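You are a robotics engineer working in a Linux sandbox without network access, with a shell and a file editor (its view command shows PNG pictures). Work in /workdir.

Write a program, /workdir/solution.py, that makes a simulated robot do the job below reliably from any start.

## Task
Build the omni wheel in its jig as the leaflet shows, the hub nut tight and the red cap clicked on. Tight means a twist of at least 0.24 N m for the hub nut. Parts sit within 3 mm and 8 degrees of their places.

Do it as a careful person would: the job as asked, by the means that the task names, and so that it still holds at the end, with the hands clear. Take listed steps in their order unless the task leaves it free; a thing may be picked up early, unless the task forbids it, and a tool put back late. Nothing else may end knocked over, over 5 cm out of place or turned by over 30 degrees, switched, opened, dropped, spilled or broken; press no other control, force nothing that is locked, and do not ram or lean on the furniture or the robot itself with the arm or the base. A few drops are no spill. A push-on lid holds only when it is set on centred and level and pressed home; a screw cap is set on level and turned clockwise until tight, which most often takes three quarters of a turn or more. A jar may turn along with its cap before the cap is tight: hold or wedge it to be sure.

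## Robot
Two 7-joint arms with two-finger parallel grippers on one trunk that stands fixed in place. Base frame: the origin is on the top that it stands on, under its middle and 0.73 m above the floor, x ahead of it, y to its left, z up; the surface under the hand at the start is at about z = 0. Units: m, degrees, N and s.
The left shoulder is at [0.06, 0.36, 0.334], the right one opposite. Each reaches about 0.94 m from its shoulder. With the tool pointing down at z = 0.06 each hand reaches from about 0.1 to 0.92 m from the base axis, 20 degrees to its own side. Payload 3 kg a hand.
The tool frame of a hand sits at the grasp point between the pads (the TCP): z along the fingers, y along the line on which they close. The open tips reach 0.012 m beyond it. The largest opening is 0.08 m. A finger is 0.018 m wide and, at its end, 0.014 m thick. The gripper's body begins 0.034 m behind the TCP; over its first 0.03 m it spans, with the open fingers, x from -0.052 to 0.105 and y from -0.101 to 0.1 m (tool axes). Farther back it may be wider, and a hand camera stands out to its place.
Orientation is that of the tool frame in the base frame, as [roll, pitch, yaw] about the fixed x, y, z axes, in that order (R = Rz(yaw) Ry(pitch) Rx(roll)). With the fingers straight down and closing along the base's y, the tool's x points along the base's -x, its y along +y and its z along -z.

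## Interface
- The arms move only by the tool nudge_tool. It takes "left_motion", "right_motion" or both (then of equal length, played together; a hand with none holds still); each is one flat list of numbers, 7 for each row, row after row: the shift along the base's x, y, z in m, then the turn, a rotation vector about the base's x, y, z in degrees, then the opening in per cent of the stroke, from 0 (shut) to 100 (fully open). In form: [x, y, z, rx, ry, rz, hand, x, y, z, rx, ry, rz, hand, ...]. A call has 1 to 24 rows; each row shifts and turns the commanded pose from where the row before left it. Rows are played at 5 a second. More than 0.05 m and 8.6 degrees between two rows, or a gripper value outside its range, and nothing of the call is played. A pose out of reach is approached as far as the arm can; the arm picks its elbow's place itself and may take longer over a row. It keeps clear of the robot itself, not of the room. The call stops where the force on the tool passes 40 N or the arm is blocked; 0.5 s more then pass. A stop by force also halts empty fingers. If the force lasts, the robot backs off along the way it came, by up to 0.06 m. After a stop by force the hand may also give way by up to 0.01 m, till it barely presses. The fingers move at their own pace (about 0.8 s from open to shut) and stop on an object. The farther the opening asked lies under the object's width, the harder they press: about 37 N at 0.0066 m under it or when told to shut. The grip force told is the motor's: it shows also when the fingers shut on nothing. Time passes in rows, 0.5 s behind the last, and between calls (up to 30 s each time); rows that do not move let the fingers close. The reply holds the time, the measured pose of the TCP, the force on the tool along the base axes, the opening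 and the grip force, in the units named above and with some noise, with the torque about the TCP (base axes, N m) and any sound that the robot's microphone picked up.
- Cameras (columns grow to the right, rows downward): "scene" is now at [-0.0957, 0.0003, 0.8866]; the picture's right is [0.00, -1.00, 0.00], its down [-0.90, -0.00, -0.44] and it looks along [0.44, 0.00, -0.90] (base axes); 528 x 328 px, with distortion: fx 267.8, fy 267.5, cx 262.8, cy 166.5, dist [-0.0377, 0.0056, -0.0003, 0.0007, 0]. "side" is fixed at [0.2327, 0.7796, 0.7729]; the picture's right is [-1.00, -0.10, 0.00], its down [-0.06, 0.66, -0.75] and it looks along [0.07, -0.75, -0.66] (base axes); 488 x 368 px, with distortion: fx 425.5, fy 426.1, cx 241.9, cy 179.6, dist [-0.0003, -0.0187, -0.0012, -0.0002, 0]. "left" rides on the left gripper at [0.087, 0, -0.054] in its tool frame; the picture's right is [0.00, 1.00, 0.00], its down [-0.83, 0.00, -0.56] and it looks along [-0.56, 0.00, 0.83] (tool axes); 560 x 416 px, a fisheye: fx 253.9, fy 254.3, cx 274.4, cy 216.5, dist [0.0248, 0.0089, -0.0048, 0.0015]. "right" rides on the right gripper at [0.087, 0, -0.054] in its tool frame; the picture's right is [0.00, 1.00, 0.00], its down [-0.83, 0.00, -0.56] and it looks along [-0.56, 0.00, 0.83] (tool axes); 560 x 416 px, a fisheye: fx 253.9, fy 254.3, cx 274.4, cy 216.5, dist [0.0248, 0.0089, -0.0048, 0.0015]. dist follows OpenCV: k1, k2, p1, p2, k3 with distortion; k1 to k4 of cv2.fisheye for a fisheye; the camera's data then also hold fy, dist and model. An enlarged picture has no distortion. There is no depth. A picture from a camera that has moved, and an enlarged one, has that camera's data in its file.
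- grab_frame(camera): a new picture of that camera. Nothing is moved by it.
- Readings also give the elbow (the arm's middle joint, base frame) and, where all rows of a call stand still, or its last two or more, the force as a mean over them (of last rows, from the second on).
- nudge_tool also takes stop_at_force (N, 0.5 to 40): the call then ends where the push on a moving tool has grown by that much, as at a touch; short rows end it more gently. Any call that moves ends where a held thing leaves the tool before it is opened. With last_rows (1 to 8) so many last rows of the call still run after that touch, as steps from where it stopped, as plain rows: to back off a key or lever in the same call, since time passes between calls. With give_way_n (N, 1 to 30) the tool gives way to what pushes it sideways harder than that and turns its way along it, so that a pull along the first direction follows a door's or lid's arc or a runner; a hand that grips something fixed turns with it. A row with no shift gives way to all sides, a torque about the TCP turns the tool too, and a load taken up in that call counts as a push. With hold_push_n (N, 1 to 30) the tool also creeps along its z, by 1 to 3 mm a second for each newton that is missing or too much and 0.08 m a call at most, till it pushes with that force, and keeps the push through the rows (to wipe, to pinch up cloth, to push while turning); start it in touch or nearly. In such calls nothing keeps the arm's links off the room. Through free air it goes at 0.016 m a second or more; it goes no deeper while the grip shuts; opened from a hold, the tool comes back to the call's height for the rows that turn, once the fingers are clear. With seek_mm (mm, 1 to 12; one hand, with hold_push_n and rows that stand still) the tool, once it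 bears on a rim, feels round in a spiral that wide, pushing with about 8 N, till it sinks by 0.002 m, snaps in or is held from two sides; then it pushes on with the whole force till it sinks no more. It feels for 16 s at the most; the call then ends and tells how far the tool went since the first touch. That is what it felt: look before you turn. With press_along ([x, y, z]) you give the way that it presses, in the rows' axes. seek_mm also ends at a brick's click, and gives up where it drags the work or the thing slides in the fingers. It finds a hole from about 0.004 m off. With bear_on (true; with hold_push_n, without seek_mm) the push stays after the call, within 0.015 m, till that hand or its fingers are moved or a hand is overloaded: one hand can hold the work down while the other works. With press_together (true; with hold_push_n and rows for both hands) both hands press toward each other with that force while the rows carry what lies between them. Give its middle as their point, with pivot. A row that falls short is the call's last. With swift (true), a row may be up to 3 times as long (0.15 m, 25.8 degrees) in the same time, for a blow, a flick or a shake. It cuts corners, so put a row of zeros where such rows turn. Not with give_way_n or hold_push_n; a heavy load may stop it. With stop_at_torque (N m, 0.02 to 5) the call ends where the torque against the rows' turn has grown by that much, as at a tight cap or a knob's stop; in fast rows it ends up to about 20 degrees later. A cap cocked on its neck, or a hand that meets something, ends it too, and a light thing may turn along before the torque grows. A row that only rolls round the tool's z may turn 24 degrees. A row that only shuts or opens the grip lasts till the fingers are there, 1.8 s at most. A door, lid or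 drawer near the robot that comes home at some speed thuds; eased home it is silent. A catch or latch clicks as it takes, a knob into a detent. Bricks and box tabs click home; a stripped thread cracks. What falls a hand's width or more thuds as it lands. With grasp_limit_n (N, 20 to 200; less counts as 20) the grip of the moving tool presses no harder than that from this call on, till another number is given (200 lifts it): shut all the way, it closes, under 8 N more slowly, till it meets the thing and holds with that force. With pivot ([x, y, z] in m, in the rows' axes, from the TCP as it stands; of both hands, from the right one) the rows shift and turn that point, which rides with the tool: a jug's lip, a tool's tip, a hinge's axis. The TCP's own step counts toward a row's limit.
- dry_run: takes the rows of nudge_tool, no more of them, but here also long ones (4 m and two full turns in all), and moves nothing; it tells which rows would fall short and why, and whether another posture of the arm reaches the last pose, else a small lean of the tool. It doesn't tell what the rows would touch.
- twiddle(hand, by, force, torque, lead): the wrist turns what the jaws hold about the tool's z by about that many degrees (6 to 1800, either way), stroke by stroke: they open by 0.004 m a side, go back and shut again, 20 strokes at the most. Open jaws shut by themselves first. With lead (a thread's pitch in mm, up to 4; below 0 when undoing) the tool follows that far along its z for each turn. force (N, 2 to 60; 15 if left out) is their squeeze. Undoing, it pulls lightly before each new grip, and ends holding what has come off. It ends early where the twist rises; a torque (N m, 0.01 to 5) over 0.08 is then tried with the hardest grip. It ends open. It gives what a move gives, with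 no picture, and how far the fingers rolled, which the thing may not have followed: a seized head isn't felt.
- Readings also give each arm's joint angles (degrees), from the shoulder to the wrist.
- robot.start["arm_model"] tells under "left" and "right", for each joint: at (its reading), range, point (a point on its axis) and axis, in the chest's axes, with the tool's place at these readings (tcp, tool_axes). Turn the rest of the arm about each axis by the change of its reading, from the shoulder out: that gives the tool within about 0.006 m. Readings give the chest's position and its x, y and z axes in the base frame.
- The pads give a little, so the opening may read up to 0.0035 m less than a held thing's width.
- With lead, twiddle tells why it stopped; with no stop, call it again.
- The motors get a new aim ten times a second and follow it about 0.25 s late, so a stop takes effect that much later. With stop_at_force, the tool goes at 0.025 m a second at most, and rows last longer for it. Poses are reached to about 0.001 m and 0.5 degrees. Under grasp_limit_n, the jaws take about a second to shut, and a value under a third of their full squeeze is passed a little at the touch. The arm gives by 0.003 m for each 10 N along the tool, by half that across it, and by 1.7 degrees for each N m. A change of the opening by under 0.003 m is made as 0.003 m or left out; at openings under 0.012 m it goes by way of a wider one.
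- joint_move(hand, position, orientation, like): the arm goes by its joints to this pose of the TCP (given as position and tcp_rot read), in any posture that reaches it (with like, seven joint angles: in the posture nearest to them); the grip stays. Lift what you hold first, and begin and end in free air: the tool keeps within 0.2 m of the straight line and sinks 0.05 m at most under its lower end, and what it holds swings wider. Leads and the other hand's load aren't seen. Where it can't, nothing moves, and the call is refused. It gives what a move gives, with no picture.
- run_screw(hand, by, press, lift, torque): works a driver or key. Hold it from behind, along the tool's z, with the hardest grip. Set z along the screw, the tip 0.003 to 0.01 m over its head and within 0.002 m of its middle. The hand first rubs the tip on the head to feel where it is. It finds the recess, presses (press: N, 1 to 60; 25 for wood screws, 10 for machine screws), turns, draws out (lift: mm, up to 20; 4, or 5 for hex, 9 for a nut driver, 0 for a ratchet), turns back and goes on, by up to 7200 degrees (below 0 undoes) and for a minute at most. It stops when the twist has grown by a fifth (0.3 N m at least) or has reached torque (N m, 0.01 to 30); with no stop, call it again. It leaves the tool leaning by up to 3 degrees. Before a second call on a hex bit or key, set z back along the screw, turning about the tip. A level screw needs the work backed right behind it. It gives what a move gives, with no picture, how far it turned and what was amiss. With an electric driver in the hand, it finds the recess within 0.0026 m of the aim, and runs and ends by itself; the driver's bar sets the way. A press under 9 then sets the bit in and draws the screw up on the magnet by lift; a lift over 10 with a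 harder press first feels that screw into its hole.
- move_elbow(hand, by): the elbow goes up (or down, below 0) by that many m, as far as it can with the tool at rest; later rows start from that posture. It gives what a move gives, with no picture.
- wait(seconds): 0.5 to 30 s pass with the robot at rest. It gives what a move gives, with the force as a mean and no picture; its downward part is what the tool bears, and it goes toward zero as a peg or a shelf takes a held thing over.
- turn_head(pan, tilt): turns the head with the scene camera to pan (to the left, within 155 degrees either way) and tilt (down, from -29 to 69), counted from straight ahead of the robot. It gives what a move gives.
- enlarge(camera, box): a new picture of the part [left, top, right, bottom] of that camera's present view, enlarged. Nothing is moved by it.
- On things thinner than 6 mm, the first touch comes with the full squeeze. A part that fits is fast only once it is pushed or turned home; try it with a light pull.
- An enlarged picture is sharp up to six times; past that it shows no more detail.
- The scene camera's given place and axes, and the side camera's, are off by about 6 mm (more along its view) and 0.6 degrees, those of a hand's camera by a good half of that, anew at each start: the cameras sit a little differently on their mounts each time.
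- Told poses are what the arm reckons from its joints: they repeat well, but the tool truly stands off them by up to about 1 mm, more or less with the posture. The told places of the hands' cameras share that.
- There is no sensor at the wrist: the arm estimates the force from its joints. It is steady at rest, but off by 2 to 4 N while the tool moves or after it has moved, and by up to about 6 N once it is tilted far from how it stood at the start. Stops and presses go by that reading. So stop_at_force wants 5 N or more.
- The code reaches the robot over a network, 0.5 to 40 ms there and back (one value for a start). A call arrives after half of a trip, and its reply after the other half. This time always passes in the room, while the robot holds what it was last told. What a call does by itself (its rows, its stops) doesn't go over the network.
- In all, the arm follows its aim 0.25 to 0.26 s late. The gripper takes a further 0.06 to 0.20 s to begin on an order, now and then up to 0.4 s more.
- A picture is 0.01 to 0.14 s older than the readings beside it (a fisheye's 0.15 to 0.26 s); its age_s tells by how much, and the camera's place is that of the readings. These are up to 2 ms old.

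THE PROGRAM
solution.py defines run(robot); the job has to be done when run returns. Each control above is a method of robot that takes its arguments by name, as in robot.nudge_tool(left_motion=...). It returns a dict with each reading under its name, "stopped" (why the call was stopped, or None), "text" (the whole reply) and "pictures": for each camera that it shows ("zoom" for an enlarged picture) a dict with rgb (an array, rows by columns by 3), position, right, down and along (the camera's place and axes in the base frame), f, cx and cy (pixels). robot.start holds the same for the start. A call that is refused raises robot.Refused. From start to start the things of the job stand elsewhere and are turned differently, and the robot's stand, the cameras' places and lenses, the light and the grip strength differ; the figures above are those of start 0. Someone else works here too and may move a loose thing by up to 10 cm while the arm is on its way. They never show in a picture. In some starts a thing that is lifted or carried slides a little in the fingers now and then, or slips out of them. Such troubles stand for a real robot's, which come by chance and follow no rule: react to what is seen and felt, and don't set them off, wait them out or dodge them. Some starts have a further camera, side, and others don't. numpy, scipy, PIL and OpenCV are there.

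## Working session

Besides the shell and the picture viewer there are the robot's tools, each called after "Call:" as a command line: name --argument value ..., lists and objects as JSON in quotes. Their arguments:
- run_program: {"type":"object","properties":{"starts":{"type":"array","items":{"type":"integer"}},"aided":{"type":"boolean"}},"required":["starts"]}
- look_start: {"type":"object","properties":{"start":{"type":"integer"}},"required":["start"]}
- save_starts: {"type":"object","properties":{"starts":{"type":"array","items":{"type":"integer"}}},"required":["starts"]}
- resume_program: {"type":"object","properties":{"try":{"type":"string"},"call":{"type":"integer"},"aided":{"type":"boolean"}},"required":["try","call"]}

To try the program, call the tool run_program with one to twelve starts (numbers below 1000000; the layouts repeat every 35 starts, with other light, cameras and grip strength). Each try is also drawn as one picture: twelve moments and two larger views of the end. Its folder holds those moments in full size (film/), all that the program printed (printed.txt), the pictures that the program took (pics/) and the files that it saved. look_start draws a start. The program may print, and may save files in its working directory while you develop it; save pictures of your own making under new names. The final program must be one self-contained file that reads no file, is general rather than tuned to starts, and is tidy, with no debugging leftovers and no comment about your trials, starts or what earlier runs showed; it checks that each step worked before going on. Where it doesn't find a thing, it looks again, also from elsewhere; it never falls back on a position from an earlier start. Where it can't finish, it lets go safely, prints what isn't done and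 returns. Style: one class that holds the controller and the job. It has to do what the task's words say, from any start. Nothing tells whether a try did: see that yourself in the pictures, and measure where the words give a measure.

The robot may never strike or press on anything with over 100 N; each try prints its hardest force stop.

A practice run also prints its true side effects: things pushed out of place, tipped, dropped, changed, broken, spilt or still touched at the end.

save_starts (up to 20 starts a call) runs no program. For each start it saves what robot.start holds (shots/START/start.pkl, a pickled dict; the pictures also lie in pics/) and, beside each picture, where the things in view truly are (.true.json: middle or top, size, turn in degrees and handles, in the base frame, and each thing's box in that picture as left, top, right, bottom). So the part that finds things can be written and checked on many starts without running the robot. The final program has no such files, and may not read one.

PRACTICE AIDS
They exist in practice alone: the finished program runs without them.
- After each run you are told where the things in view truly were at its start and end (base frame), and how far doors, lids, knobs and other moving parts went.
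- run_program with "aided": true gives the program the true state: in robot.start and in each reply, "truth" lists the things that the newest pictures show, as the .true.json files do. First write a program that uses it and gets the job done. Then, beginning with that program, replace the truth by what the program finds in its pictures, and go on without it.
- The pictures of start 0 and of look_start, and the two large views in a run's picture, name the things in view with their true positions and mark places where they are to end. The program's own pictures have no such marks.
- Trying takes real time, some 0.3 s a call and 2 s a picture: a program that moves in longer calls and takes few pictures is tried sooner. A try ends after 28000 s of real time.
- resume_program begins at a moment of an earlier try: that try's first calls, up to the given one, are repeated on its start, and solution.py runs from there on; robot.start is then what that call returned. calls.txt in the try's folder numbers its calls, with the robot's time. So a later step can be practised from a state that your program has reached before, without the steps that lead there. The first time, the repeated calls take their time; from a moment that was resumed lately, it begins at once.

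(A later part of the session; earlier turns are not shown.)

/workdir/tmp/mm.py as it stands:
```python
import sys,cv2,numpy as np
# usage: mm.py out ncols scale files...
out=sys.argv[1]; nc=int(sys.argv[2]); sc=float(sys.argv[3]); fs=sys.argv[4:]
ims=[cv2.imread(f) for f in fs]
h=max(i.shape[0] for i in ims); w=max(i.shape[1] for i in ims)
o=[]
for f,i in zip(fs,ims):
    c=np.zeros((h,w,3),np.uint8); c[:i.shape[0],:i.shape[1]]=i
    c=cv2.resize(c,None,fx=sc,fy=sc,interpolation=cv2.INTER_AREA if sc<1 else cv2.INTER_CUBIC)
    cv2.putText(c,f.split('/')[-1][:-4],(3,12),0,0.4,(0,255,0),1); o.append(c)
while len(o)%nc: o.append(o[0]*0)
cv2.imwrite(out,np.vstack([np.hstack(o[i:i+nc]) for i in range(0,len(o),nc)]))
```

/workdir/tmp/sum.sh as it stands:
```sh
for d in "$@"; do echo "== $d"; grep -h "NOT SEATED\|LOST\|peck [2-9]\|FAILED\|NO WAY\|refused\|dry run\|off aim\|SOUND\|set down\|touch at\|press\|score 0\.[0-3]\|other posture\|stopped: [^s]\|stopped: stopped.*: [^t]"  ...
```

Call:
run_program --starts '[105,107,131,133,134,136,137,138,117,108,109,111]'

```text
start 105: the program ran to its end; ended at 849 s after 565 calls; force stops 0; side effects: none; picture: runs/024_start105/film.png
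truly, at the start (base frame, m): wheel hub middle [0.284, -0.353, 0.046], turned -147.0 degrees; roller carrier middle [0.174, 0.083, 0.008], turned -142.0 degrees; wheel roller middle [0.145, -0.107, 0.02], turned -61.0 degrees; wheel roller middle [0.17, -0.153, 0.02], turned -61.0 degrees; wheel roller middle [0.195, -0.199, 0.02], turned -61.0 degrees; wheel roller middle [0.22, -0.244, 0.02], turned -61.0 degrees; carrier cover middle [0.331, 0.131, 0.01], turned -104.0 degrees; roller carrier middle [0.269, 0.277, 0.008], turned -58.0 degrees; wheel roller middle [0.212, -0.071, 0.02], turned -61.0 degrees; wheel roller middle [0.237, -0.117, 0.02], turned -61.0 degrees; wheel roller middle [0.262, -0.162, 0.02], turned -61.0 degrees; wheel roller middle [0.287, -0.208, 0.02], turned -61.0 degrees; carrier cover middle [0.529, 0.32, 0.01], turned -109.0 degrees; hub nut middle [0.489, -0.351, 0.011], turned -76.0 degrees; hub cap middle [0.43, -0.284, 0.007], turned 52.0 degrees; wheel leaflet middle [0.618, -0.02, 0.133], turned -85.0 degrees
truly, at the end (base frame, m): wheel hub middle [0.33, 0.0, 0.054], turned -91.0 degrees; roller carrier middle [0.33, 0.0, 0.026], turned 179.0 degrees; wheel roller middle [0.301, 0.03, 0.066], turned -46.0 degrees; wheel roller middle [0.359, 0.029, 0.066], turned 44.0 degrees; wheel roller middle [0.3, -0.03, 0.066], turned -136.0 degrees; wheel roller middle [0.36, -0.03, 0.066], turned -46.0 degrees; carrier cover middle [0.33, 0.0, 0.044], turned -91.0 degrees; roller carrier middle [0.33, 0.0, 0.062], turned -46.0 degrees; wheel roller middle [0.331, 0.041, 0.031], turned -91.0 degrees; wheel roller middle [0.33, -0.042, 0.031], turned 89.0 degrees; wheel roller middle [0.372, -0.001, 0.031], turned -1.0 degrees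; wheel roller middle [0.289, 0.0, 0.031], turned 179.0 degrees; carrier cover middle [0.33, 0.0, 0.08], turned -136.0 degrees; hub nut middle [0.33, 0.0, 0.1], turned -54.0 degrees; hub cap middle [0.33, 0.0, 0.11], turned 97.0 degrees
The wheel is built; the nut bore a twist of 0.46 N m.

start 107: the program ran to its end; ended at 167 s after 108 calls; force stops 0; side effects: none; picture: runs/024_start107/film.png
truly, at the start (base frame, m): wheel hub middle [0.741, -0.075, 0.046], turned -75.0 degrees; roller carrier middle [0.194, -0.222, 0.008], turned -7.0 degrees; wheel roller middle [0.523, -0.099, 0.02], turned 4.0 degrees; wheel roller middle [0.575, -0.095, 0.02], turned 4.0 degrees; wheel roller middle [0.627, -0.092, 0.02], turned 4.0 degrees; wheel roller middle [0.679, -0.089, 0.02], turned 4.0 degrees; carrier cover middle [0.155, 0.005, 0.01], turned -173.0 degrees; roller carrier middle [0.011, -0.169, 0.008], turned 8.0 degrees; wheel roller middle [0.518, -0.023, 0.02], turned 4.0 degrees; wheel roller middle [0.57, -0.019, 0.02], turned 4.0 degrees; wheel roller middle [0.622, -0.016, 0.02], turned 4.0 degrees; wheel roller middle [0.674, -0.013, 0.02], turned 4.0 degrees; carrier cover middle [0.08, 0.164, 0.01], turned 18.0 degrees; hub nut middle [0.662, 0.103, 0.011], turned 17.0 degrees; hub cap middle [0.332, -0.195, 0.007], turned 176.0 degrees; wheel leaflet middle [0.422, 0.278, 0.133], turned -4.0 degrees
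truly, at the end (base frame, m): wheel hub middle [0.809, -0.059, 0.013], turned -75.0 degrees; roller carrier middle [0.194, -0.222, 0.008], turned -7.0 degrees; wheel roller middle [0.523, -0.099, 0.02], turned 4.0 degrees; wheel roller middle [0.575, -0.095, 0.02], turned 4.0 degrees; wheel roller middle [0.627, -0.092, 0.02], turned 4.0 degrees; wheel roller middle [0.679, -0.089, 0.02], turned 4.0 degrees; carrier cover middle [0.155, 0.005, 0.01], turned -173.0 degrees; roller carrier middle [0.011, -0.169, 0.008], turned 8.0 degrees; wheel roller middle [0.518, -0.023, 0.02], turned 4.0 degrees; wheel roller middle [0.57, -0.019, 0.02], turned 4.0 degrees; wheel roller middle [0.622, -0.016, 0.02], turned 4.0 degrees; wheel roller middle [0.674, -0.013, 0.02], turned 4.0 degrees; carrier cover middle [0.08, 0.164, 0.01], turned 18.0 degrees; hub nut middle [0.662, 0.103, 0.011], turned 17.0 degrees; hub cap middle [0.332, -0.195, 0.007], turned 176.0 degrees
Stopped: no hand reaches the part. Not done: hub, blue carrier, roller 1 of the blue carrier, roller 2 of the blue carrier, roller 3 of the blue carrier, roller 4 of the blue carrier, blue cover, yellow carrier, roller 1 of the yellow carrier, roller 2 of the yellow carrier, roller 3 of the yellow carrier, roller 4 of the yellow carrier, yellow cover, nut, cap.

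start 131: the program ran to its end; ended at 811 s after 546 calls; force stops 0; side effects: none; picture: runs/024_start131/film.png
truly, at the start (base frame, m): wheel hub middle [0.575, -0.137, 0.046], turned -163.0 degrees; roller carrier middle [0.186, 0.053, 0.008], turned 83.0 degrees; wheel roller middle [0.174, -0.07, 0.02], turned -87.0 degrees; wheel roller middle [0.176, -0.121, 0.02], turned -87.0 degrees; wheel roller middle [0.179, -0.173, 0.02], turned -87.0 degrees; wheel roller middle [0.181, -0.225, 0.02], turned -87.0 degrees; carrier cover middle [0.406, 0.259, 0.01], turned -152.0 degrees; roller carrier middle [0.238, 0.256, 0.008], turned 142.0 degrees; wheel roller middle [0.25, -0.066, 0.02], turned -87.0 degrees; wheel roller middle [0.252, -0.118, 0.02], turned -87.0 degrees; wheel roller middle [0.255, -0.17, 0.02], turned -87.0 degrees; wheel roller middle [0.257, -0.222, 0.02], turned -87.0 degrees; carrier cover middle [0.339, 0.419, 0.01], turned -161.0 degrees; hub nut middle [0.313, -0.296, 0.011], turned 92.0 degrees; hub cap middle [0.41, -0.152, 0.007], turned -106.0 degrees; wheel leaflet middle [0.623, 0.161, 0.133], turned -83.0 degrees
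truly, at the end (base frame, m): wheel hub middle [0.33, 0.1, 0.054], turned -91.0 degrees; roller carrier middle [0.33, 0.1, 0.026], turned 90.0 degrees; wheel roller middle [0.33, 0.059, 0.031], turned -90.0 degrees; wheel roller middle [0.3, 0.072, 0.066], turned -136.0 degrees; wheel roller middle [0.359, 0.071, 0.066], turned -46.0 degrees; wheel roller middle [0.361, 0.13, 0.066], turned 44.0 degrees; carrier cover middle [0.33, 0.1, 0.044], turned 180.0 degrees; roller carrier middle [0.33, 0.1, 0.062], turned 134.0 degrees; wheel roller middle [0.372, 0.1, 0.031], turned 180.0 degrees; wheel roller middle [0.33, 0.142, 0.031], turned -90.0 degrees; wheel roller middle [0.288, 0.1, 0.031], turned 180.0 degrees; wheel roller middle [0.301, 0.13, 0.066], turned -46.0 degrees; carrier cover middle [0.33, 0.1, 0.08], turned 134.0 degrees; hub nut middle [0.33, 0.1, 0.1], turned 99.0 degrees; hub cap middle [0.33, 0.1, 0.11], turned -93.0 degrees
truly, parts that move: second right window handle turns from 0 (shut) to 90 (open) degrees: 0 at the start, 0 to 0 on the way, 0 at the end; second left window handle turns from 0 (shut) to 90 (open) degrees: 0 at the start, 0 to 0 on the way, 0 at the end
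The wheel is built; the nut bore a twist of 0.52 N m.

start 133: the program ran to its end; ended at 849 s after 572 calls; force stops 0; side effects: none; picture: runs/024_start133/film.png
truly, at the start (base frame, m): wheel hub middle [0.449, -0.204, 0.046], turned 25.0 degrees; roller carrier middle [0.135, 0.125, 0.008], turned -99.0 degrees; wheel roller middle [0.205, -0.104, 0.02], turned -63.0 degrees; wheel roller middle [0.229, -0.151, 0.02], turned -63.0 degrees; wheel roller middle [0.252, -0.197, 0.02], turned -63.0 degrees; wheel roller middle [0.275, -0.244, 0.02], turned -63.0 degrees; carrier cover middle [0.307, 0.285, 0.01], turned -55.0 degrees; roller carrier middle [0.195, 0.441, 0.008], turned 87.0 degrees; wheel roller middle [0.273, -0.07, 0.02], turned -63.0 degrees; wheel roller middle [0.297, -0.117, 0.02], turned -63.0 degrees; wheel roller middle [0.32, -0.163, 0.02], turned -63.0 degrees; wheel roller middle [0.343, -0.21, 0.02], turned -63.0 degrees; carrier cover middle [0.445, 0.425, 0.01], turned 2.0 degrees; hub nut middle [0.181, 0.026, 0.011], turned -89.0 degrees; hub cap middle [0.23, 0.023, 0.007], turned -93.0 degrees; wheel leaflet middle [0.582, 0.089, 0.133], turned -83.0 degrees
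truly, at the end (base frame, m): wheel hub middle [0.33, 0.1, 0.054], turned 89.0 degrees; roller carrier middle [0.33, 0.1, 0.026], turned -91.0 degrees; wheel roller middle [0.371, 0.099, 0.031], turned -1.0 degrees; wheel roller middle [0.301, 0.129, 0.066], turned -46.0 degrees; wheel roller middle [0.3, 0.07, 0.066], turned -136.0 degrees; wheel roller middle [0.359, 0.069, 0.066], turned -46.0 degrees; carrier cover middle [0.33, 0.1, 0.044], turned -91.0 degrees; roller carrier middle [0.33, 0.1, 0.062], turned -46.0 degrees; wheel roller middle [0.33, 0.142, 0.031], turned -91.0 degrees; wheel roller middle [0.288, 0.101, 0.031], turned -1.0 degrees; wheel roller middle [0.329, 0.058, 0.031], turned -91.0 degrees; wheel roller middle [0.36, 0.128, 0.066], turned 44.0 degrees; carrier cover middle [0.33, 0.1, 0.08], turned -46.0 degrees; hub nut middle [0.33, 0.1, 0.1], turned -74.0 degrees; hub cap middle [0.33, 0.1, 0.11], turned -79.0 degrees
The wheel is built; the nut bore a twist of 0.49 N m.

start 134: the program ran to its end; ended at 910 s after 633 calls; force stops 0; side effects: none; picture: runs/024_start134/film.png
truly, at the start (base frame, m): wheel hub middle [0.413, -0.03, 0.046], turned 168.0 degrees; roller carrier middle [0.165, 0.097, 0.008], turned -61.0 degrees; wheel roller middle [0.263, -0.187, 0.02], turned -96.0 degrees; wheel roller middle [0.257, -0.238, 0.02], turned -96.0 degrees; wheel roller middle [0.251, -0.29, 0.02], turned -96.0 degrees; wheel roller middle [0.246, -0.342, 0.02], turned -96.0 degrees; carrier cover middle [0.364, 0.192, 0.01], turned -75.0 degrees; roller carrier middle [0.219, 0.373, 0.008], turned 51.0 degrees; wheel roller middle [0.338, -0.195, 0.02], turned -96.0 degrees; wheel roller middle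 [0.333, -0.247, 0.02], turned -96.0 degrees; wheel roller middle [0.327, -0.298, 0.02], turned -96.0 degrees; wheel roller middle [0.321, -0.35, 0.02], turned -96.0 degrees; carrier cover middle [0.377, 0.348, 0.01], turned 175.0 degrees; hub nut middle [0.184, -0.105, 0.011], turned 19.0 degrees; hub cap middle [0.291, -0.122, 0.007], turned 149.0 degrees; wheel leaflet middle [0.567, 0.036, 0.133], turned -94.0 degrees
truly, at the end (base frame, m): wheel hub middle [0.28, 0.0, 0.054], turned 179.0 degrees; roller carrier middle [0.28, 0.0, 0.026], turned -91.0 degrees; wheel roller middle [0.238, 0.0, 0.031], turned 179.0 degrees; wheel roller middle [0.321, 0.0, 0.031], turned -1.0 degrees; wheel roller middle [0.251, -0.029, 0.066], turned -136.0 degrees; wheel roller middle [0.309, -0.03, 0.066], turned -46.0 degrees; carrier cover middle [0.28, 0.0, 0.044], turned -91.0 degrees; roller carrier middle [0.28, 0.0, 0.062], turned 44.0 degrees; wheel roller middle [0.281, 0.042, 0.031], turned -91.0 degrees; wheel roller middle [0.279, -0.041, 0.031], turned -91.0 degrees; wheel roller middle [0.31, 0.029, 0.066], turned -136.0 degrees; wheel roller middle [0.25, 0.03, 0.066], turned -46.0 degrees; carrier cover middle [0.28, 0.0, 0.08], turned 134.0 degrees; hub nut middle [0.28, 0.0, 0.1], turned 10.0 degrees; hub cap middle [0.28, 0.0, 0.11], turned 149.0 degrees
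truly, parts that move: second right window handle turns from 0 (shut) to 90 (open) degrees: 0 at the start, 0 to 0 on the way, 0 at the end; second left window handle turns from 0 (shut) to 90 (open) degrees: 0 at the start, 0 to 0 on the way, 0 at the end
The wheel is built; the nut bore a twist of 0.47 N m.

start 136: the program ran to its end; ended at 768 s after 499 calls; force stops 0; side effects: none; picture: runs/024_start136/film.png
truly, at the start (base frame, m): wheel hub middle [0.466, 0.114, 0.046], turned -100.0 degrees; roller carrier middle [0.259, -0.237, 0.008], turned 68.0 degrees; wheel roller middle [0.583, -0.09, 0.02], turned -9.0 degrees; wheel roller middle [0.635, -0.098, 0.02], turned -9.0 degrees; wheel roller middle [0.686, -0.106, 0.02], turned -9.0 degrees; wheel roller middle [0.738, -0.114, 0.02], turned -9.0 degrees; carrier cover middle [0.469, -0.197, 0.01], turned -12.0 degrees; roller carrier middle [0.105, -0.187, 0.008], turned 90.0 degrees; wheel roller middle [0.595, -0.015, 0.02], turned -9.0 degrees; wheel roller middle [0.646, -0.023, 0.02], turned -9.0 degrees; wheel roller middle [0.698, -0.031, 0.02], turned -9.0 degrees; wheel roller middle [0.749, -0.039, 0.02], turned -9.0 degrees; carrier cover middle [0.128, -0.017, 0.01], turned 10.0 degrees; hub nut middle [0.703, 0.103, 0.011], turned 74.0 degrees; hub cap middle [0.531, 0.099, 0.007], turned -68.0 degrees; wheel leaflet middle [0.445, 0.268, 0.133], turned -4.0 degrees
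truly, at the end (base frame, m): wheel hub middle [0.45, -0.02, 0.054], turned -91.0 degrees; roller carrier middle [0.45, -0.02, 0.026], turned 89.0 degrees; wheel roller middle [0.492, -0.02, 0.031], turned -1.0 degrees; wheel roller middle [0.451, 0.022, 0.031], turned 90.0 degrees; wheel roller middle [0.409, -0.019, 0.031], turned 179.0 degrees; wheel roller middle [0.419, -0.05, 0.066], turned 44.0 degrees; carrier cover middle [0.45, -0.02, 0.044], turned -1.0 degrees; roller carrier middle [0.45, -0.02, 0.062], turned 134.0 degrees; wheel roller middle [0.45, -0.061, 0.031], turned -91.0 degrees; wheel roller middle [0.479, -0.05, 0.066], turned -46.0 degrees; wheel roller middle [0.48, 0.009, 0.066], turned 44.0 degrees; wheel roller middle [0.421, 0.01, 0.066], turned -46.0 degrees; carrier cover middle [0.45, -0.02, 0.08], turned -46.0 degrees; hub nut middle [0.45, -0.02, 0.1], turned 66.0 degrees; hub cap middle [0.45, -0.02, 0.11], turned -70.0 degrees; second left window handle middle [0.141, 0.579, 0.447], turned to 0.0 degrees (shut 0.0, open 90.0)
truly, parts that move: second left window handle turns from 0 (shut) to 90 (open) degrees: 0 at the start, 0 to 0 on the way, 0 at the end
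The wheel is built; the nut bore a twist of 0.46 N m.

start 137: the program ran to its end; ended at 888 s after 575 calls; force stops 0; side effects: none; picture: runs/024_start137/film.png
truly, at the start (base frame, m): wheel hub middle [0.104, -0.207, 0.046], turned -134.0 degrees; roller carrier middle [0.287, 0.366, 0.008], turned 14.0 degrees; wheel roller middle [0.269, 0.017, 0.02], turned -100.0 degrees; wheel roller middle [0.26, -0.034, 0.02], turned -100.0 degrees; wheel roller middle [0.25, -0.085, 0.02], turned -100.0 degrees; wheel roller middle [0.241, -0.137, 0.02], turned -100.0 degrees; carrier cover middle [0.103, 0.131, 0.01], turned -45.0 degrees; roller carrier middle [0.274, 0.516, 0.008], turned 168.0 degrees; wheel roller middle [0.344, 0.003, 0.02], turned -100.0 degrees; wheel roller middle [0.334, -0.048, 0.02], turned -100.0 degrees; wheel roller middle [0.325, -0.099, 0.02], turned -100.0 degrees; wheel roller middle [0.315, -0.15, 0.02], turned -100.0 degrees; carrier cover middle [0.431, 0.43, 0.01], turned -70.0 degrees; hub nut middle [0.119, -0.049, 0.011], turned 170.0 degrees; hub cap middle [0.307, -0.216, 0.007], turned -77.0 degrees; wheel leaflet middle [0.552, 0.045, 0.133], turned -101.0 degrees
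truly, at the end (base frame, m): wheel hub middle [0.28, 0.15, 0.054], turned 179.0 degrees; roller carrier middle [0.28, 0.15, 0.026], turned -1.0 degrees; wheel roller middle [0.321, 0.149, 0.031], turned -1.0 degrees; wheel roller middle [0.31, 0.178, 0.066], turned -136.0 degrees; wheel roller middle [0.25, 0.18, 0.066], turned -46.0 degrees; wheel roller middle [0.309, 0.12, 0.066], turned -46.0 degrees; carrier cover middle [0.28, 0.15, 0.044], turned -91.0 degrees; roller carrier middle [0.28, 0.15, 0.062], turned 44.0 degrees; wheel roller middle [0.238, 0.15, 0.031], turned -1.0 degrees; wheel roller middle [0.279, 0.107, 0.031], turned -91.0 degrees; wheel roller middle [0.28, 0.191, 0.031], turned -90.0 degrees; wheel roller middle [0.25, 0.12, 0.066], turned -136.0 degrees; carrier cover middle [0.28, 0.15, 0.08], turned -46.0 degrees; hub nut middle [0.28, 0.15, 0.1], turned 137.0 degrees; hub cap middle [0.28, 0.15, 0.11], turned 102.0 degrees
The wheel is built; the nut bore a twist of 0.49 N m.

start 138: the program ran to its end; ended at 771 s after 506 calls; force stops 0; side effects: none; picture: runs/024_start138/film.png
truly, at the start (base frame, m): wheel hub middle [0.531, -0.243, 0.046], turned 95.0 degrees; roller carrier middle [0.121, 0.01, 0.008], turned -180.0 degrees; wheel roller middle [0.227, -0.096, 0.02], turned -109.0 degrees; wheel roller middle [0.21, -0.145, 0.02], turned -109.0 degrees; wheel roller middle [0.193, -0.194, 0.02], turned -109.0 degrees; wheel roller middle [0.176, -0.243, 0.02], turned -109.0 degrees; carrier cover middle [0.375, 0.18, 0.01], turned -90.0 degrees; roller carrier middle [0.221, 0.305, 0.008], turned 38.0 degrees; wheel roller middle [0.299, -0.121, 0.02], turned -109.0 degrees; wheel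 roller middle [0.282, -0.17, 0.02], turned -109.0 degrees; wheel roller middle [0.265, -0.219, 0.02], turned -109.0 degrees; wheel roller middle [0.248, -0.268, 0.02], turned -109.0 degrees; carrier cover middle [0.433, 0.355, 0.01], turned 72.0 degrees; hub nut middle [0.427, 0.084, 0.011], turned -177.0 degrees; hub cap middle [0.411, -0.122, 0.007], turned 16.0 degrees; wheel leaflet middle [0.575, 0.039, 0.133], turned -92.0 degrees
truly, at the end (base frame, m): wheel hub middle [0.33, 0.0, 0.054], turned 89.0 degrees; roller carrier middle [0.33, 0.0, 0.026], turned -178.0 degrees; wheel roller middle [0.372, 0.002, 0.031], turned 2.0 degrees; wheel roller middle [0.329, 0.042, 0.031], turned -88.0 degrees; wheel roller middle [0.3, 0.03, 0.066], turned -45.0 degrees; wheel roller middle [0.36, -0.03, 0.066], turned 135.0 degrees; carrier cover middle [0.33, 0.0, 0.044], turned -89.0 degrees; roller carrier middle [0.33, 0.0, 0.062], turned -45.0 degrees; wheel roller middle [0.288, -0.001, 0.031], turned 2.0 degrees; wheel roller middle [0.331, -0.042, 0.031], turned -88.0 degrees; wheel roller middle [0.36, 0.03, 0.066], turned -135.0 degrees; wheel roller middle [0.3, -0.029, 0.066], turned -135.0 degrees; carrier cover middle [0.33, 0.0, 0.08], turned 45.0 degrees; hub nut middle [0.33, 0.0, 0.1], turned 144.0 degrees; hub cap middle [0.33, 0.0, 0.11], turned 17.0 degrees
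The wheel is built; the nut bore a twist of 0.46 N m.

start 117: the program ran to its end; ended at 1018 s after 678 calls; force stops 0; side effects: none; picture: runs/024_start117/film.png
truly, at the start (base frame, m): wheel hub middle [0.395, 0.244, 0.046], turned -155.0 degrees; roller carrier middle [0.024, 0.497, 0.008], turned 66.0 degrees; wheel roller middle [0.122, 0.107, 0.02], turned -79.0 degrees; wheel roller middle [0.132, 0.056, 0.02], turned -79.0 degrees; wheel roller middle [0.142, 0.005, 0.02], turned -79.0 degrees; wheel roller middle [0.153, -0.046, 0.02], turned -79.0 degrees; carrier cover middle [0.314, 0.395, 0.01], turned -169.0 degrees; roller carrier middle [0.28, 0.569, 0.008], turned 87.0 degrees; wheel roller middle [0.197, 0.122, 0.02], turned -79.0 degrees; wheel roller middle [0.207, 0.071, 0.02], turned -79.0 degrees; wheel roller middle [0.217, 0.02, 0.02], turned -79.0 degrees; wheel roller middle [0.227, -0.031, 0.02], turned -79.0 degrees; carrier cover middle [0.443, 0.587, 0.01], turned -14.0 degrees; hub nut middle [0.292, -0.139, 0.011], turned 43.0 degrees; hub cap middle [0.399, -0.055, 0.007], turned 21.0 degrees; wheel leaflet middle [0.557, 0.268, 0.133], turned -93.0 degrees
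truly, at the end (base frame, m): wheel hub middle [0.28, 0.25, 0.054], turned 180.0 degrees; roller carrier middle [0.28, 0.25, 0.026], turned -1.0 degrees; wheel roller middle [0.31, 0.28, 0.066], turned -134.0 degrees; wheel roller middle [0.251, 0.22, 0.066], turned -134.0 degrees; wheel roller middle [0.311, 0.221, 0.066], turned -44.0 degrees; wheel roller middle [0.25, 0.279, 0.066], turned -44.0 degrees; carrier cover middle [0.28, 0.25, 0.044], turned 179.0 degrees; roller carrier middle [0.28, 0.25, 0.062], turned 46.0 degrees; wheel roller middle [0.281, 0.292, 0.031], turned -91.0 degrees; wheel roller middle [0.238, 0.251, 0.031], turned -1.0 degrees; wheel roller middle [0.28, 0.208, 0.031], turned 89.0 degrees; wheel roller middle [0.322, 0.249, 0.031], turned 179.0 degrees; carrier cover middle [0.28, 0.25, 0.08], turned -44.0 degrees; hub nut middle [0.28, 0.25, 0.1], turned 51.0 degrees; hub cap middle [0.28, 0.25, 0.11], turned 52.0 degrees
truly, parts that move: second right window handle turns from 0 (shut) to 90 (open) degrees: 0 at the start, 0 to 0 on the way, 0 at the end; second right window sash turns from 0 (shut) to 80 (open) degrees: 0 at the start, 0 to 0 on the way, 0 at the end
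The wheel is built; the nut bore a twist of 0.46 N m.

start 108: the program ran to its end; ended at 885 s after 595 calls; force stops 0; side effects: none; picture: runs/024_start108/film.png
truly, at the start (base frame, m): wheel hub middle [0.303, -0.471, 0.046], turned 101.0 degrees; roller carrier middle [0.196, -0.02, 0.008], turned -151.0 degrees; wheel roller middle [0.26, -0.23, 0.02], turned -93.0 degrees; wheel roller middle [0.257, -0.282, 0.02], turned -93.0 degrees; wheel roller middle [0.254, -0.334, 0.02], turned -93.0 degrees; wheel roller middle [0.251, -0.386, 0.02], turned -93.0 degrees; carrier cover middle [0.335, 0.052, 0.01], turned -1.0 degrees; roller carrier middle [0.158, 0.227, 0.008], turned -154.0 degrees; wheel roller middle [0.335, -0.234, 0.02], turned -93.0 degrees; wheel roller middle [0.332, -0.286, 0.02], turned -93.0 degrees; wheel roller middle [0.33, -0.338, 0.02], turned -93.0 degrees; wheel roller middle [0.327, -0.39, 0.02], turned -93.0 degrees; carrier cover middle [0.44, 0.208, 0.01], turned 127.0 degrees; hub nut middle [0.148, -0.24, 0.011], turned 6.0 degrees; hub cap middle [0.451, -0.394, 0.007], turned -10.0 degrees; wheel leaflet middle [0.626, -0.117, 0.133], turned -87.0 degrees
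truly, at the end (base frame, m): wheel hub middle [0.33, -0.1, 0.054], turned 179.0 degrees; roller carrier middle [0.33, -0.1, 0.026], turned 179.0 degrees; wheel roller middle [0.288, -0.099, 0.031], turned 179.0 degrees; wheel roller middle [0.301, -0.07, 0.066], turned -46.0 degrees; wheel roller middle [0.3, -0.129, 0.066], turned -136.0 degrees; wheel roller middle [0.359, -0.13, 0.066], turned -46.0 degrees; carrier cover middle [0.33, -0.1, 0.044], turned -1.0 degrees; roller carrier middle [0.33, -0.1, 0.062], turned 134.0 degrees; wheel roller middle [0.33, -0.058, 0.031], turned -91.0 degrees; wheel roller middle [0.329, -0.141, 0.031], turned -91.0 degrees; wheel roller middle [0.371, -0.1, 0.031], turned -1.0 degrees; wheel roller middle [0.359, -0.071, 0.066], turned -136.0 degrees; carrier cover middle [0.33, -0.1, 0.08], turned 44.0 degrees; hub nut middle [0.33, -0.1, 0.1], turned 8.0 degrees; hub cap middle [0.33, -0.1, 0.11], turned 34.0 degrees
truly, parts that move: second left window sash turns from 0 (shut) to 80 (open) degrees: 0 at the start, 0 to 0 on the way, 0 at the end
The wheel is built; the nut bore a twist of 0.47 N m.

start 109: the program ran to its end; ended at 935 s after 663 calls; force stops 1, the hardest at 40 N; side effects: none; picture: runs/024_start109/film.png
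truly, at the start (base frame, m): wheel hub middle [0.131, -0.245, 0.046], turned 166.0 degrees; roller carrier middle [0.182, 0.109, 0.008], turned -166.0 degrees; wheel roller middle [0.278, -0.305, 0.02], turned -103.0 degrees; wheel roller middle [0.266, -0.355, 0.02], turned -103.0 degrees; wheel roller middle [0.254, -0.406, 0.02], turned -103.0 degrees; wheel roller middle [0.242, -0.456, 0.02], turned -103.0 degrees; carrier cover middle [0.341, 0.06, 0.01], turned -168.0 degrees; roller carrier middle [0.217, 0.251, 0.008], turned 24.0 degrees; wheel roller middle [0.352, -0.322, 0.02], turned -103.0 degrees; wheel roller middle [0.34, -0.373, 0.02], turned -103.0 degrees; wheel roller middle [0.328, -0.423, 0.02], turned -103.0 degrees; wheel roller middle [0.316, -0.474, 0.02], turned -103.0 degrees; carrier cover middle [0.376, 0.206, 0.01], turned 152.0 degrees; hub nut middle [0.16, -0.155, 0.011], turned -156.0 degrees; hub cap middle [0.415, -0.376, 0.007], turned -91.0 degrees; wheel leaflet middle [0.588, -0.151, 0.133], turned -86.0 degrees
truly, at the end (base frame, m): wheel hub middle [0.28, -0.15, 0.054], turned 179.0 degrees; roller carrier middle [0.28, -0.15, 0.026], turned 91.0 degrees; wheel roller middle [0.28, -0.192, 0.031], turned -89.0 degrees; wheel roller middle [0.28, -0.108, 0.031], turned -89.0 degrees; wheel roller middle [0.308, -0.18, 0.066], turned 133.0 degrees; wheel roller middle [0.249, -0.178, 0.066], turned 43.0 degrees; carrier cover middle [0.28, -0.15, 0.044], turned -179.0 degrees; roller carrier middle [0.28, -0.15, 0.062], turned -47.0 degrees; wheel roller middle [0.238, -0.151, 0.031], turned -180.0 degrees; wheel roller middle [0.322, -0.15, 0.031], turned 1.0 degrees; wheel roller middle [0.312, -0.122, 0.066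], turned -138.0 degrees; wheel roller middle [0.252, -0.119, 0.066], turned 133.0 degrees; carrier cover middle [0.28, -0.15, 0.08], turned 133.0 degrees; hub nut middle [0.28, -0.15, 0.1], turned -170.0 degrees; hub cap middle [0.28, -0.15, 0.11], turned -80.0 degrees
truly, parts that move: second left window handle turns from 0 (shut) to 90 (open) degrees: 0 at the start, 0 to 0 on the way, 0 at the end
The wheel is built; the nut bore a twist of 0.50 N m.

start 111: the program ran to its end; ended at 838 s after 556 calls; force stops 0; side effects: none; picture: runs/024_start111/film.png
truly, at the start (base frame, m): wheel hub middle [0.112, -0.231, 0.046], turned -14.0 degrees; roller carrier middle [0.233, 0.09, 0.008], turned 83.0 degrees; wheel roller middle [0.297, -0.215, 0.02], turned -91.0 degrees; wheel roller middle [0.296, -0.267, 0.02], turned -91.0 degrees; wheel roller middle [0.295, -0.319, 0.02], turned -91.0 degrees; wheel roller middle [0.293, -0.371, 0.02], turned -91.0 degrees; carrier cover middle [0.387, 0.03, 0.01], turned -89.0 degrees; roller carrier middle [0.259, 0.241, 0.008], turned 87.0 degrees; wheel roller middle [0.373, -0.217, 0.02], turned -91.0 degrees; wheel roller middle [0.372, -0.269, 0.02], turned -91.0 degrees; wheel roller middle [0.371, -0.321, 0.02], turned -91.0 degrees; wheel roller middle [0.369, -0.373, 0.02], turned -91.0 degrees; carrier cover middle [0.457, 0.3, 0.01], turned 12.0 degrees; hub nut middle [0.186, -0.349, 0.011], turned -88.0 degrees; hub cap middle [0.438, -0.412, 0.007], turned -4.0 degrees; wheel leaflet middle [0.578, -0.111, 0.133], turned -90.0 degrees
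truly, at the end (base frame, m): roller carrier middle [0.33, -0.1, 0.026], turned 89.0 degrees; wheel roller middle [0.36, -0.13, 0.066], turned -46.0 degrees; wheel roller middle [0.33, -0.141, 0.031], turned -91.0 degrees; wheel roller middle [0.36, -0.071, 0.066], turned -136.0 degrees; wheel roller middle [0.301, -0.07, 0.066], turned -45.0 degrees; carrier cover middle [0.33, -0.1, 0.044], turned -90.0 degrees; roller carrier middle [0.33, -0.1, 0.062], turned 44.0 degrees; wheel roller middle [0.33, -0.058, 0.031], turned -91.0 degrees; wheel roller middle [0.289, -0.099, 0.031], turned 179.0 degrees; wheel roller middle [0.372, -0.1, 0.031], turned -1.0 degrees; wheel roller middle [0.301, -0.129, 0.066], turned -135.0 degrees; carrier cover middle [0.33, -0.1, 0.08], turned -46.0 degrees; hub nut middle [0.33, -0.1, 0.1], turned -4.0 degrees; hub cap middle [0.33, -0.1, 0.11], turned 42.0 degrees
truly, parts that move: second left window handle turns from 0 (shut) to 90 (open) degrees: 0 at the start, 0 to 0 on the way, 0 at the end
The wheel is built; the nut bore a twist of 0.49 N m.
```

```bash
cd /workdir && grep -v "refused\|hits\|chi" runs/024_start107/log.txt | awk '$1>=50' | cut -c1-220 | head -50; grep "hits hub" runs/024_start107/log.txt; echo; bash tmp/sum.sh runs/024_start109 | grep -v refused
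```

```text
  58.8    see jig (348.6 -18.3 -1.2 | 0.0 -0.2 -0.0) off [-1.2 1.7 -1.2 0 -0.2 0.1] score 0.71 cover 1.00
  64.7    see jig (352.0 -19.2 -1.7 | -0.4 0.1 -0.0) off [3.4 -1 -1.7 -0.4 0.1 0] score 0.83 cover 1.00
  70.7    see jig (348.9 -23.0 -0.8 | -0.5 -0.0 -0.1) off [-3.2 -3.8 -0.8 -0.5 -0 -0.1] score 0.83 cover 1.00
  74.9    see jig (347.3 -19.6 -1.5 | 0.2 -0.3 -0.0) off [-1.5 3.4 -1.5 0.2 -0.3 0.1] score 0.80 cover 1.00
  74.9 calibrated right [1.5 2.7 0.2 0 -0.1 -0.1] (349.8 -20.4 0.0 | 0.0 0.0 -0.0)
  89.6 dump 0
  89.6 STEP hub
  89.6 pick hub right (731.4 -74.2 66.0 | 180.0 -0.0 9.3) [23.1 45.8 -0 80.7 0 53.5 -166.3] 1.42
  98.7    see hub (741.0 -76.0 -0.3 | -0.0 0.1 14.5) off [9.2 -3.3 -0.3 -0 0.1 5.2] score 0.63 cover 1.00
 103.7    see hub (740.7 -76.1 0.0 | 0.1 -0.1 -165.3) off [0.3 -0 0.3 0.1 -0 0.2] score 0.61 cover 1.00
 105.5    gap 15.80 26.00
 108.0      stopped: (740.3 -75.6 125.7 | 179.9 0.1 14.6) stopped in row 3 (right hand): the held thing left the tool; the commanded pose is now the measured one
 108.0 LOST hub (740.3 -75.6 125.7 | 179.9 0.1 14.6)
 108.0 pick hub right (741.1 -76.0 65.7 | 180.0 0.1 14.5) [22.6 47.5 -0 77.6 -0 54.9 -171.9] 0.80
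 111.7    see hub (750.9 -67.6 2.6 | 0.2 1.4 -174.2) off [-11.7 -5.6 2.9 0.2 1.5 -8.7] score 0.20 cover 1.00
 152.2 FAILED no hand reaches the part Traceback (most recent call last):
  File "solution.py", line 1658, in build
    self.do_step(to_do[0])
    ~~~~~~~~~~~~^^^^^^^^^^
  File "solution.py", line 1630, in do_step
    way = self.choose(step)
  File "solution.py", line 1273, in choose
    raise RuntimeError("no hand reaches the part")
RuntimeError: no hand reaches the part
   8.0       hits hub 0.52g(720 -66 9) 0.49g(-15 52 67) 0.44g(698 698 19)
  85.9       hits hub 0.48g(50 -440 46) 0.42g(-46 -557 5) 0.40g(-43 -522 0)
 121.4       hits hub 0.48g(-3 40 71) 0.45g(705 689 19) 0.41b(11 -36 1)
 152.2       hits hub 0.48g(49 -440 45) 0.43g(-42 -556 5) 0.42g(-35 -522 90)

== runs/024_start109
  90.2      dry run: left hand would fall short: row 3, 4 (row 3: the arm would meet the robot's body; short by 0.01 m and 0.0 degrees; no clear posture reaches the last 
 124.2    peck 2 height 7.47 err [-0.6 -0.4] [-1.8 -1.5 -1.5]
 128.6    peck 3 height 7.35 err [0.6 -1.1] [-1 -1.7 -1.3]
 132.9    peck 4 height 6.16 err [-0 0.9] [-1.5 -1 -2.5]
 137.5    peck 5 height 7.18 err [-0.6 -1] [-2.4 -2.3 -1.8]
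 141.9    peck 6 height 7.43 err [0.9 -1.1] [-1.7 -1.1 -1.2]
 146.3    peck 7 height 6.55 err [-0.5 1] [-1.1 -1 -2.2]
 150.8    peck 8 height 7.21 err [-0.1 -1.5] [-0.8 -1.7 -1.9]
 155.1    peck 9 height 7.33 err [1.9 0.4] [-2 -1.9 -1.7]
 173.5    peck 2 height 7.53 err [-0.2 0.4] [0 -3 -2.8]
 178.0    peck 3 height 6.88 err [-0.3 -0.7] [-1.4 -1.5 -0.1]
 182.2    peck 4 height 7.00 err [0.8 1.1] [-1.8 -1.8 -2]
 186.8    peck 5 height 7.53 err [-0.8 -0.5] [-0.7 -1.7 -0.5]
 191.2    peck 6 height 7.27 err [0.6 -0.3] [-1.7 -3.1 -1.6]
 196.3    peck 7 height -0.13 err [-0.4 1.4] [-2 -1.4 0.2]
 204.7      other posture left [28.6 2.7 33.2 136.2 31.9 -11.8 -153.6] [46.9 2 11.2 137.9 12.8 -11.7 -136.1]
 498.8      dry run: left hand would fall short: row 3, 4 (row 3: the arm would meet the robot's body; short by 0.015 m and 0.0 degrees; no clear posture reaches the last
 503.9      dry run: left hand would fall short: row 7 (row 7: the arm would meet the robot's body; short by 0.015 m and 0.0 degrees; no clear posture reaches the last po
 557.5      dry run: left hand would fall short: row 7 (row 7: the arm would meet the robot's body; short by 0.004 m and 0.0 degrees; no clear posture reaches the last po
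 586.3      other posture right [43.4 -2.3 -0 149.6 0.6 77.8 0.5] [25.4 -2.5 18 149.6 1.3 77.7 -0.4]
 696.3    touch at 9.47 [-0.5 -2.7 1.6]
 860.4      stopped: the twist at the wrist rose to the torque asked for
 927.6      SOUND heard: snap snap
 927.6    press -0.21 [1 -1.2 -3]
```

View /workdir/runs/024_start107/film.png

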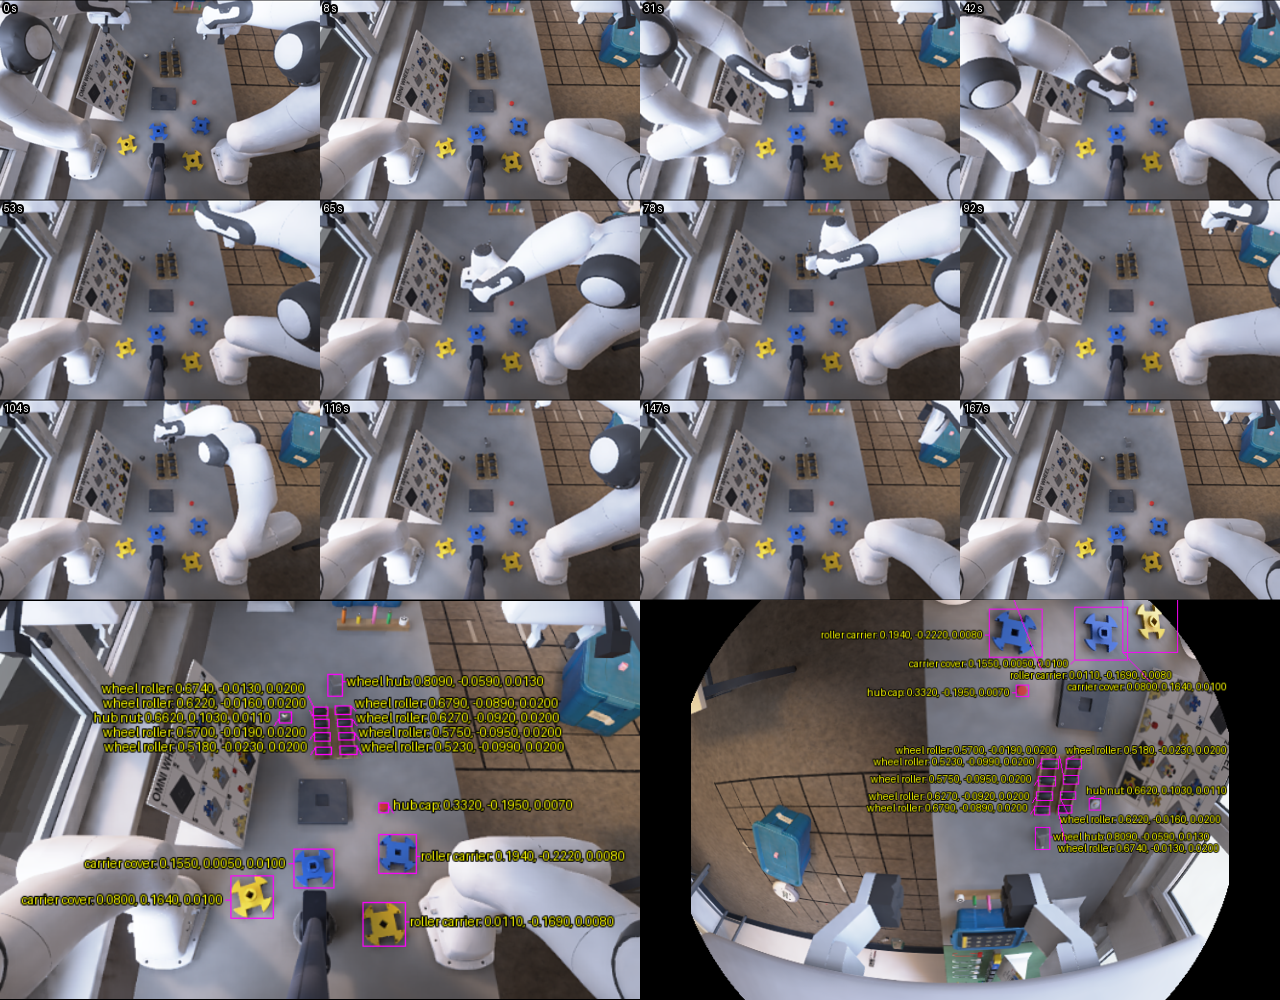

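```bash
cd /workdir && grep -B3 LOST runs/*/log.txt | grep "LOST\|gap" | cut -c1-170; ls runs/024_start107/pics | tail -32 | tr '\n' ' '; sed -n 60,80p runs/024_start107/calls.txt | tr '\n' ';'; ls runs/024_start107/*.pkl | grep state; awk '$1>=915' runs/024_start109/log.txt | cut -c1-260
```

```text
runs/019_start34/log.txt- 354.1    gap 57.80 34.70
runs/019_start34/log.txt: 356.7 LOST yellow carrier (244.9 354.2 75.5 | -179.8 -0.1 33.9)
runs/023_start97/log.txt-  98.0    gap 15.70 35.10
runs/023_start97/log.txt: 100.4 LOST hub (137.4 -83.0 126.1 | 179.7 0.2 27.8)
runs/024_start107/log.txt- 105.5    gap 15.80 26.00
runs/024_start107/log.txt: 108.0 LOST hub (740.3 -75.6 125.7 | 179.9 0.1 14.6)
092_right.json 092_right.png 097_zoom.json 097_zoom.png 105_scene.json 105_scene.png 106_zoom.json 106_zoom.png 107_zoom.json 107_zoom.png 108_zoom.json 108_zoom.png 109_zoom.json 109_zoom.png 110_zoom.json 110_zoom.png 111_zoom.json 111_zoom.png 112_zoom.json 112_zoom.png 113_zoom.json 113_zoom.png 114_zoom.json 114_zoom.png 120_zoom.json 120_zoom.png 121_zoom.json 121_zoom.png 122_zoom.json 122_zoom.png 123_zoom.json 123_zoom.png 60 86.1 s enlarge;61 86.1 s enlarge;62 89.6 s wait;63 91.9 s joint_move;64 94.2 s joint_move;65 95.8 s joint_move;66 97.7 s nudge_tool;67 98.7 s wait;68 98.7 s enlarge;69 99.7 s nudge_tool;70 99.8 s dry_run;71 102.7 s nudge_tool;72 103.7 s wait;73 103.8 s enlarge;74 105.5 s nudge_tool;75 106.8 s nudge_tool;76 108.0 s nudge_tool;77 108.0 s grab_frame;78 109.6 s joint_move;79 110.7 s nudge_tool;80 111.7 s wait;runs/024_start107/state_89.6.pkl
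   chi [0.5 1.7 0.9 0.8]
   chi [1.3 1.  0.5 1.3]
 919.4    see cap (279.2 -150.0 142.9 | 0.1 -0.1 11.7) off [0.2 -0.4 -0 0 -0.2 -0] score 0.84 cover 0.84
 919.4    see nut (280.2 -150.4 90.5 | 0.1 -0.1 -18.4) off [1.1 -0.2 0.7 0.1 -0.1 -0] score 0.76 cover 1.00
 923.4    peck 0 height 6.59 err [-0.6 0.5] [0.3 -2.3 2.3]
 927.6      stopped: stopped in row 17 (right hand): the force on the tool passed its limit at 40 N (the readings are from after the stop); the commanded pose is now the measured one
 927.6      SOUND heard: snap snap
 927.6    press -0.21 [1 -1.2 -3]
 931.6    see cap (280.2 -150.4 103.7 | -0.3 0.1 11.6) off [-0 -0 0.2 -0.3 0.2 0] score 0.71 cover 1.00
```

```bash
cd /workdir && python3 tmp/mm.py tmp/m.jpg 4 0.8 runs/024_start107/v01[01]*.jpg runs/024_start109/v01[0-5]*.jpg; awk '$1>=75 && $1<=205' runs/024_start109/log.txt | grep -v "stopped\|refused\|see hub.*cover 0.[0-9]*x" | cut -c1-160 | head -24
```

```text
  75.5    see jig (286.1 -151.8 -4.1 | -0.3 0.2 0.1) off [4 -7.3 -4.1 -0.3 0.2 -0.1] score 0.75 cover 1.00
  75.5 calibrated right [-5.3 1 -4.7 0 -0.1 0] (280.3 -150.0 0.0 | 0.0 0.0 0.1)
  76.9 dump 0
  76.9 STEP hub
  76.9 pick hub left (130.7 -246.9 68.4 | 180.0 20.0 74.4) [60.5 25.3 21.6 127 -0.9 11.3 -26] 5.08
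  89.2    see hub (130.1 -245.2 -0.2 | 0.1 0.0 76.0) off [1.4 1 -0.2 0.1 0 1.6] score 0.70 cover 1.00
  90.2      dry run: left hand would fall short: row 3, 4 (row 3: the arm would meet the robot's body; short by 0.01 m and 0.0 degrees; no clear posture reaches
  91.0 pick hub left (130.2 -245.2 68.8 | 179.9 -35.0 -104.0) [46.8 31 29.3 131.8 -29.5 -10 -185] 6.36
  91.0      via left (435.0 -190.9 444.2 | 160.7 -60.5 -35.4)
  99.6    see hub (130.4 -244.7 -0.2 | 0.1 0.1 76.2) off [0.6 -0.2 0 -0 0 0.3] score 0.52 cover 1.00
 104.6    see hub (131.0 -244.6 -0.5 | 0.0 0.0 76.1) off [0.2 -0.5 -0.3 -0 -0.1 -0.1] score 0.50 cover 1.00
 105.9    gap 15.80 38.00
 108.5 fit hub left (280.3 -150.0 77.0 | -180.0 -35.0 -89.9) [31.4 28.2 23.5 139.5 -39.8 -17.2 -179] 0.90
 111.0    see hub (279.4 -149.8 42.5 | 0.5 -1.3 90.3) off [0.1 1 -0.4 0.5 -1.1 -0.1] score 0.58 cover 0.91
 111.0    see jig (279.2 -150.3 -0.1 | 0.1 0.0 0.2) off [-1.2 -0.3 -0.1 0.1 0 0] score 0.71 cover 0.60
 115.2    peck 0 height 7.43 err [0.2 0.4] [-2.8 -1.6 -3.7]
 116.2    see hub (278.9 -150.8 15.6 | 0.3 0.1 90.6) off [-0.9 0.5 0.3 0.2 0.1 0.3] score 0.53 cover 0.90
 119.7    peck 1 height 7.35 err [-0.1 -0.4] [-2.5 -2.7 -0.8]
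 120.7    see hub (278.8 -151.3 15.5 | 0.4 0.2 90.1) off [-0.6 0.3 0.2 0.1 0 0] score 0.57 cover 0.91
 124.2    peck 2 height 7.47 err [-0.6 -0.4] [-1.8 -1.5 -1.5]
 125.2    see hub (278.7 -151.4 15.4 | -0.1 0.2 90.8) off [-0.7 -0.1 -0 0 0.1 0] score 0.53 cover 0.91
 128.6    peck 3 height 7.35 err [0.6 -1.1] [-1 -1.7 -1.3]
 129.6    see hub (279.7 -152.1 15.4 | -0.1 0.1 89.6) off [-0.6 0.1 0.1 0.1 0.1 0.1] score 0.58 cover 0.91
 132.9    peck 4 height 6.16 err [-0 0.9] [-1.5 -1 -2.5]
```

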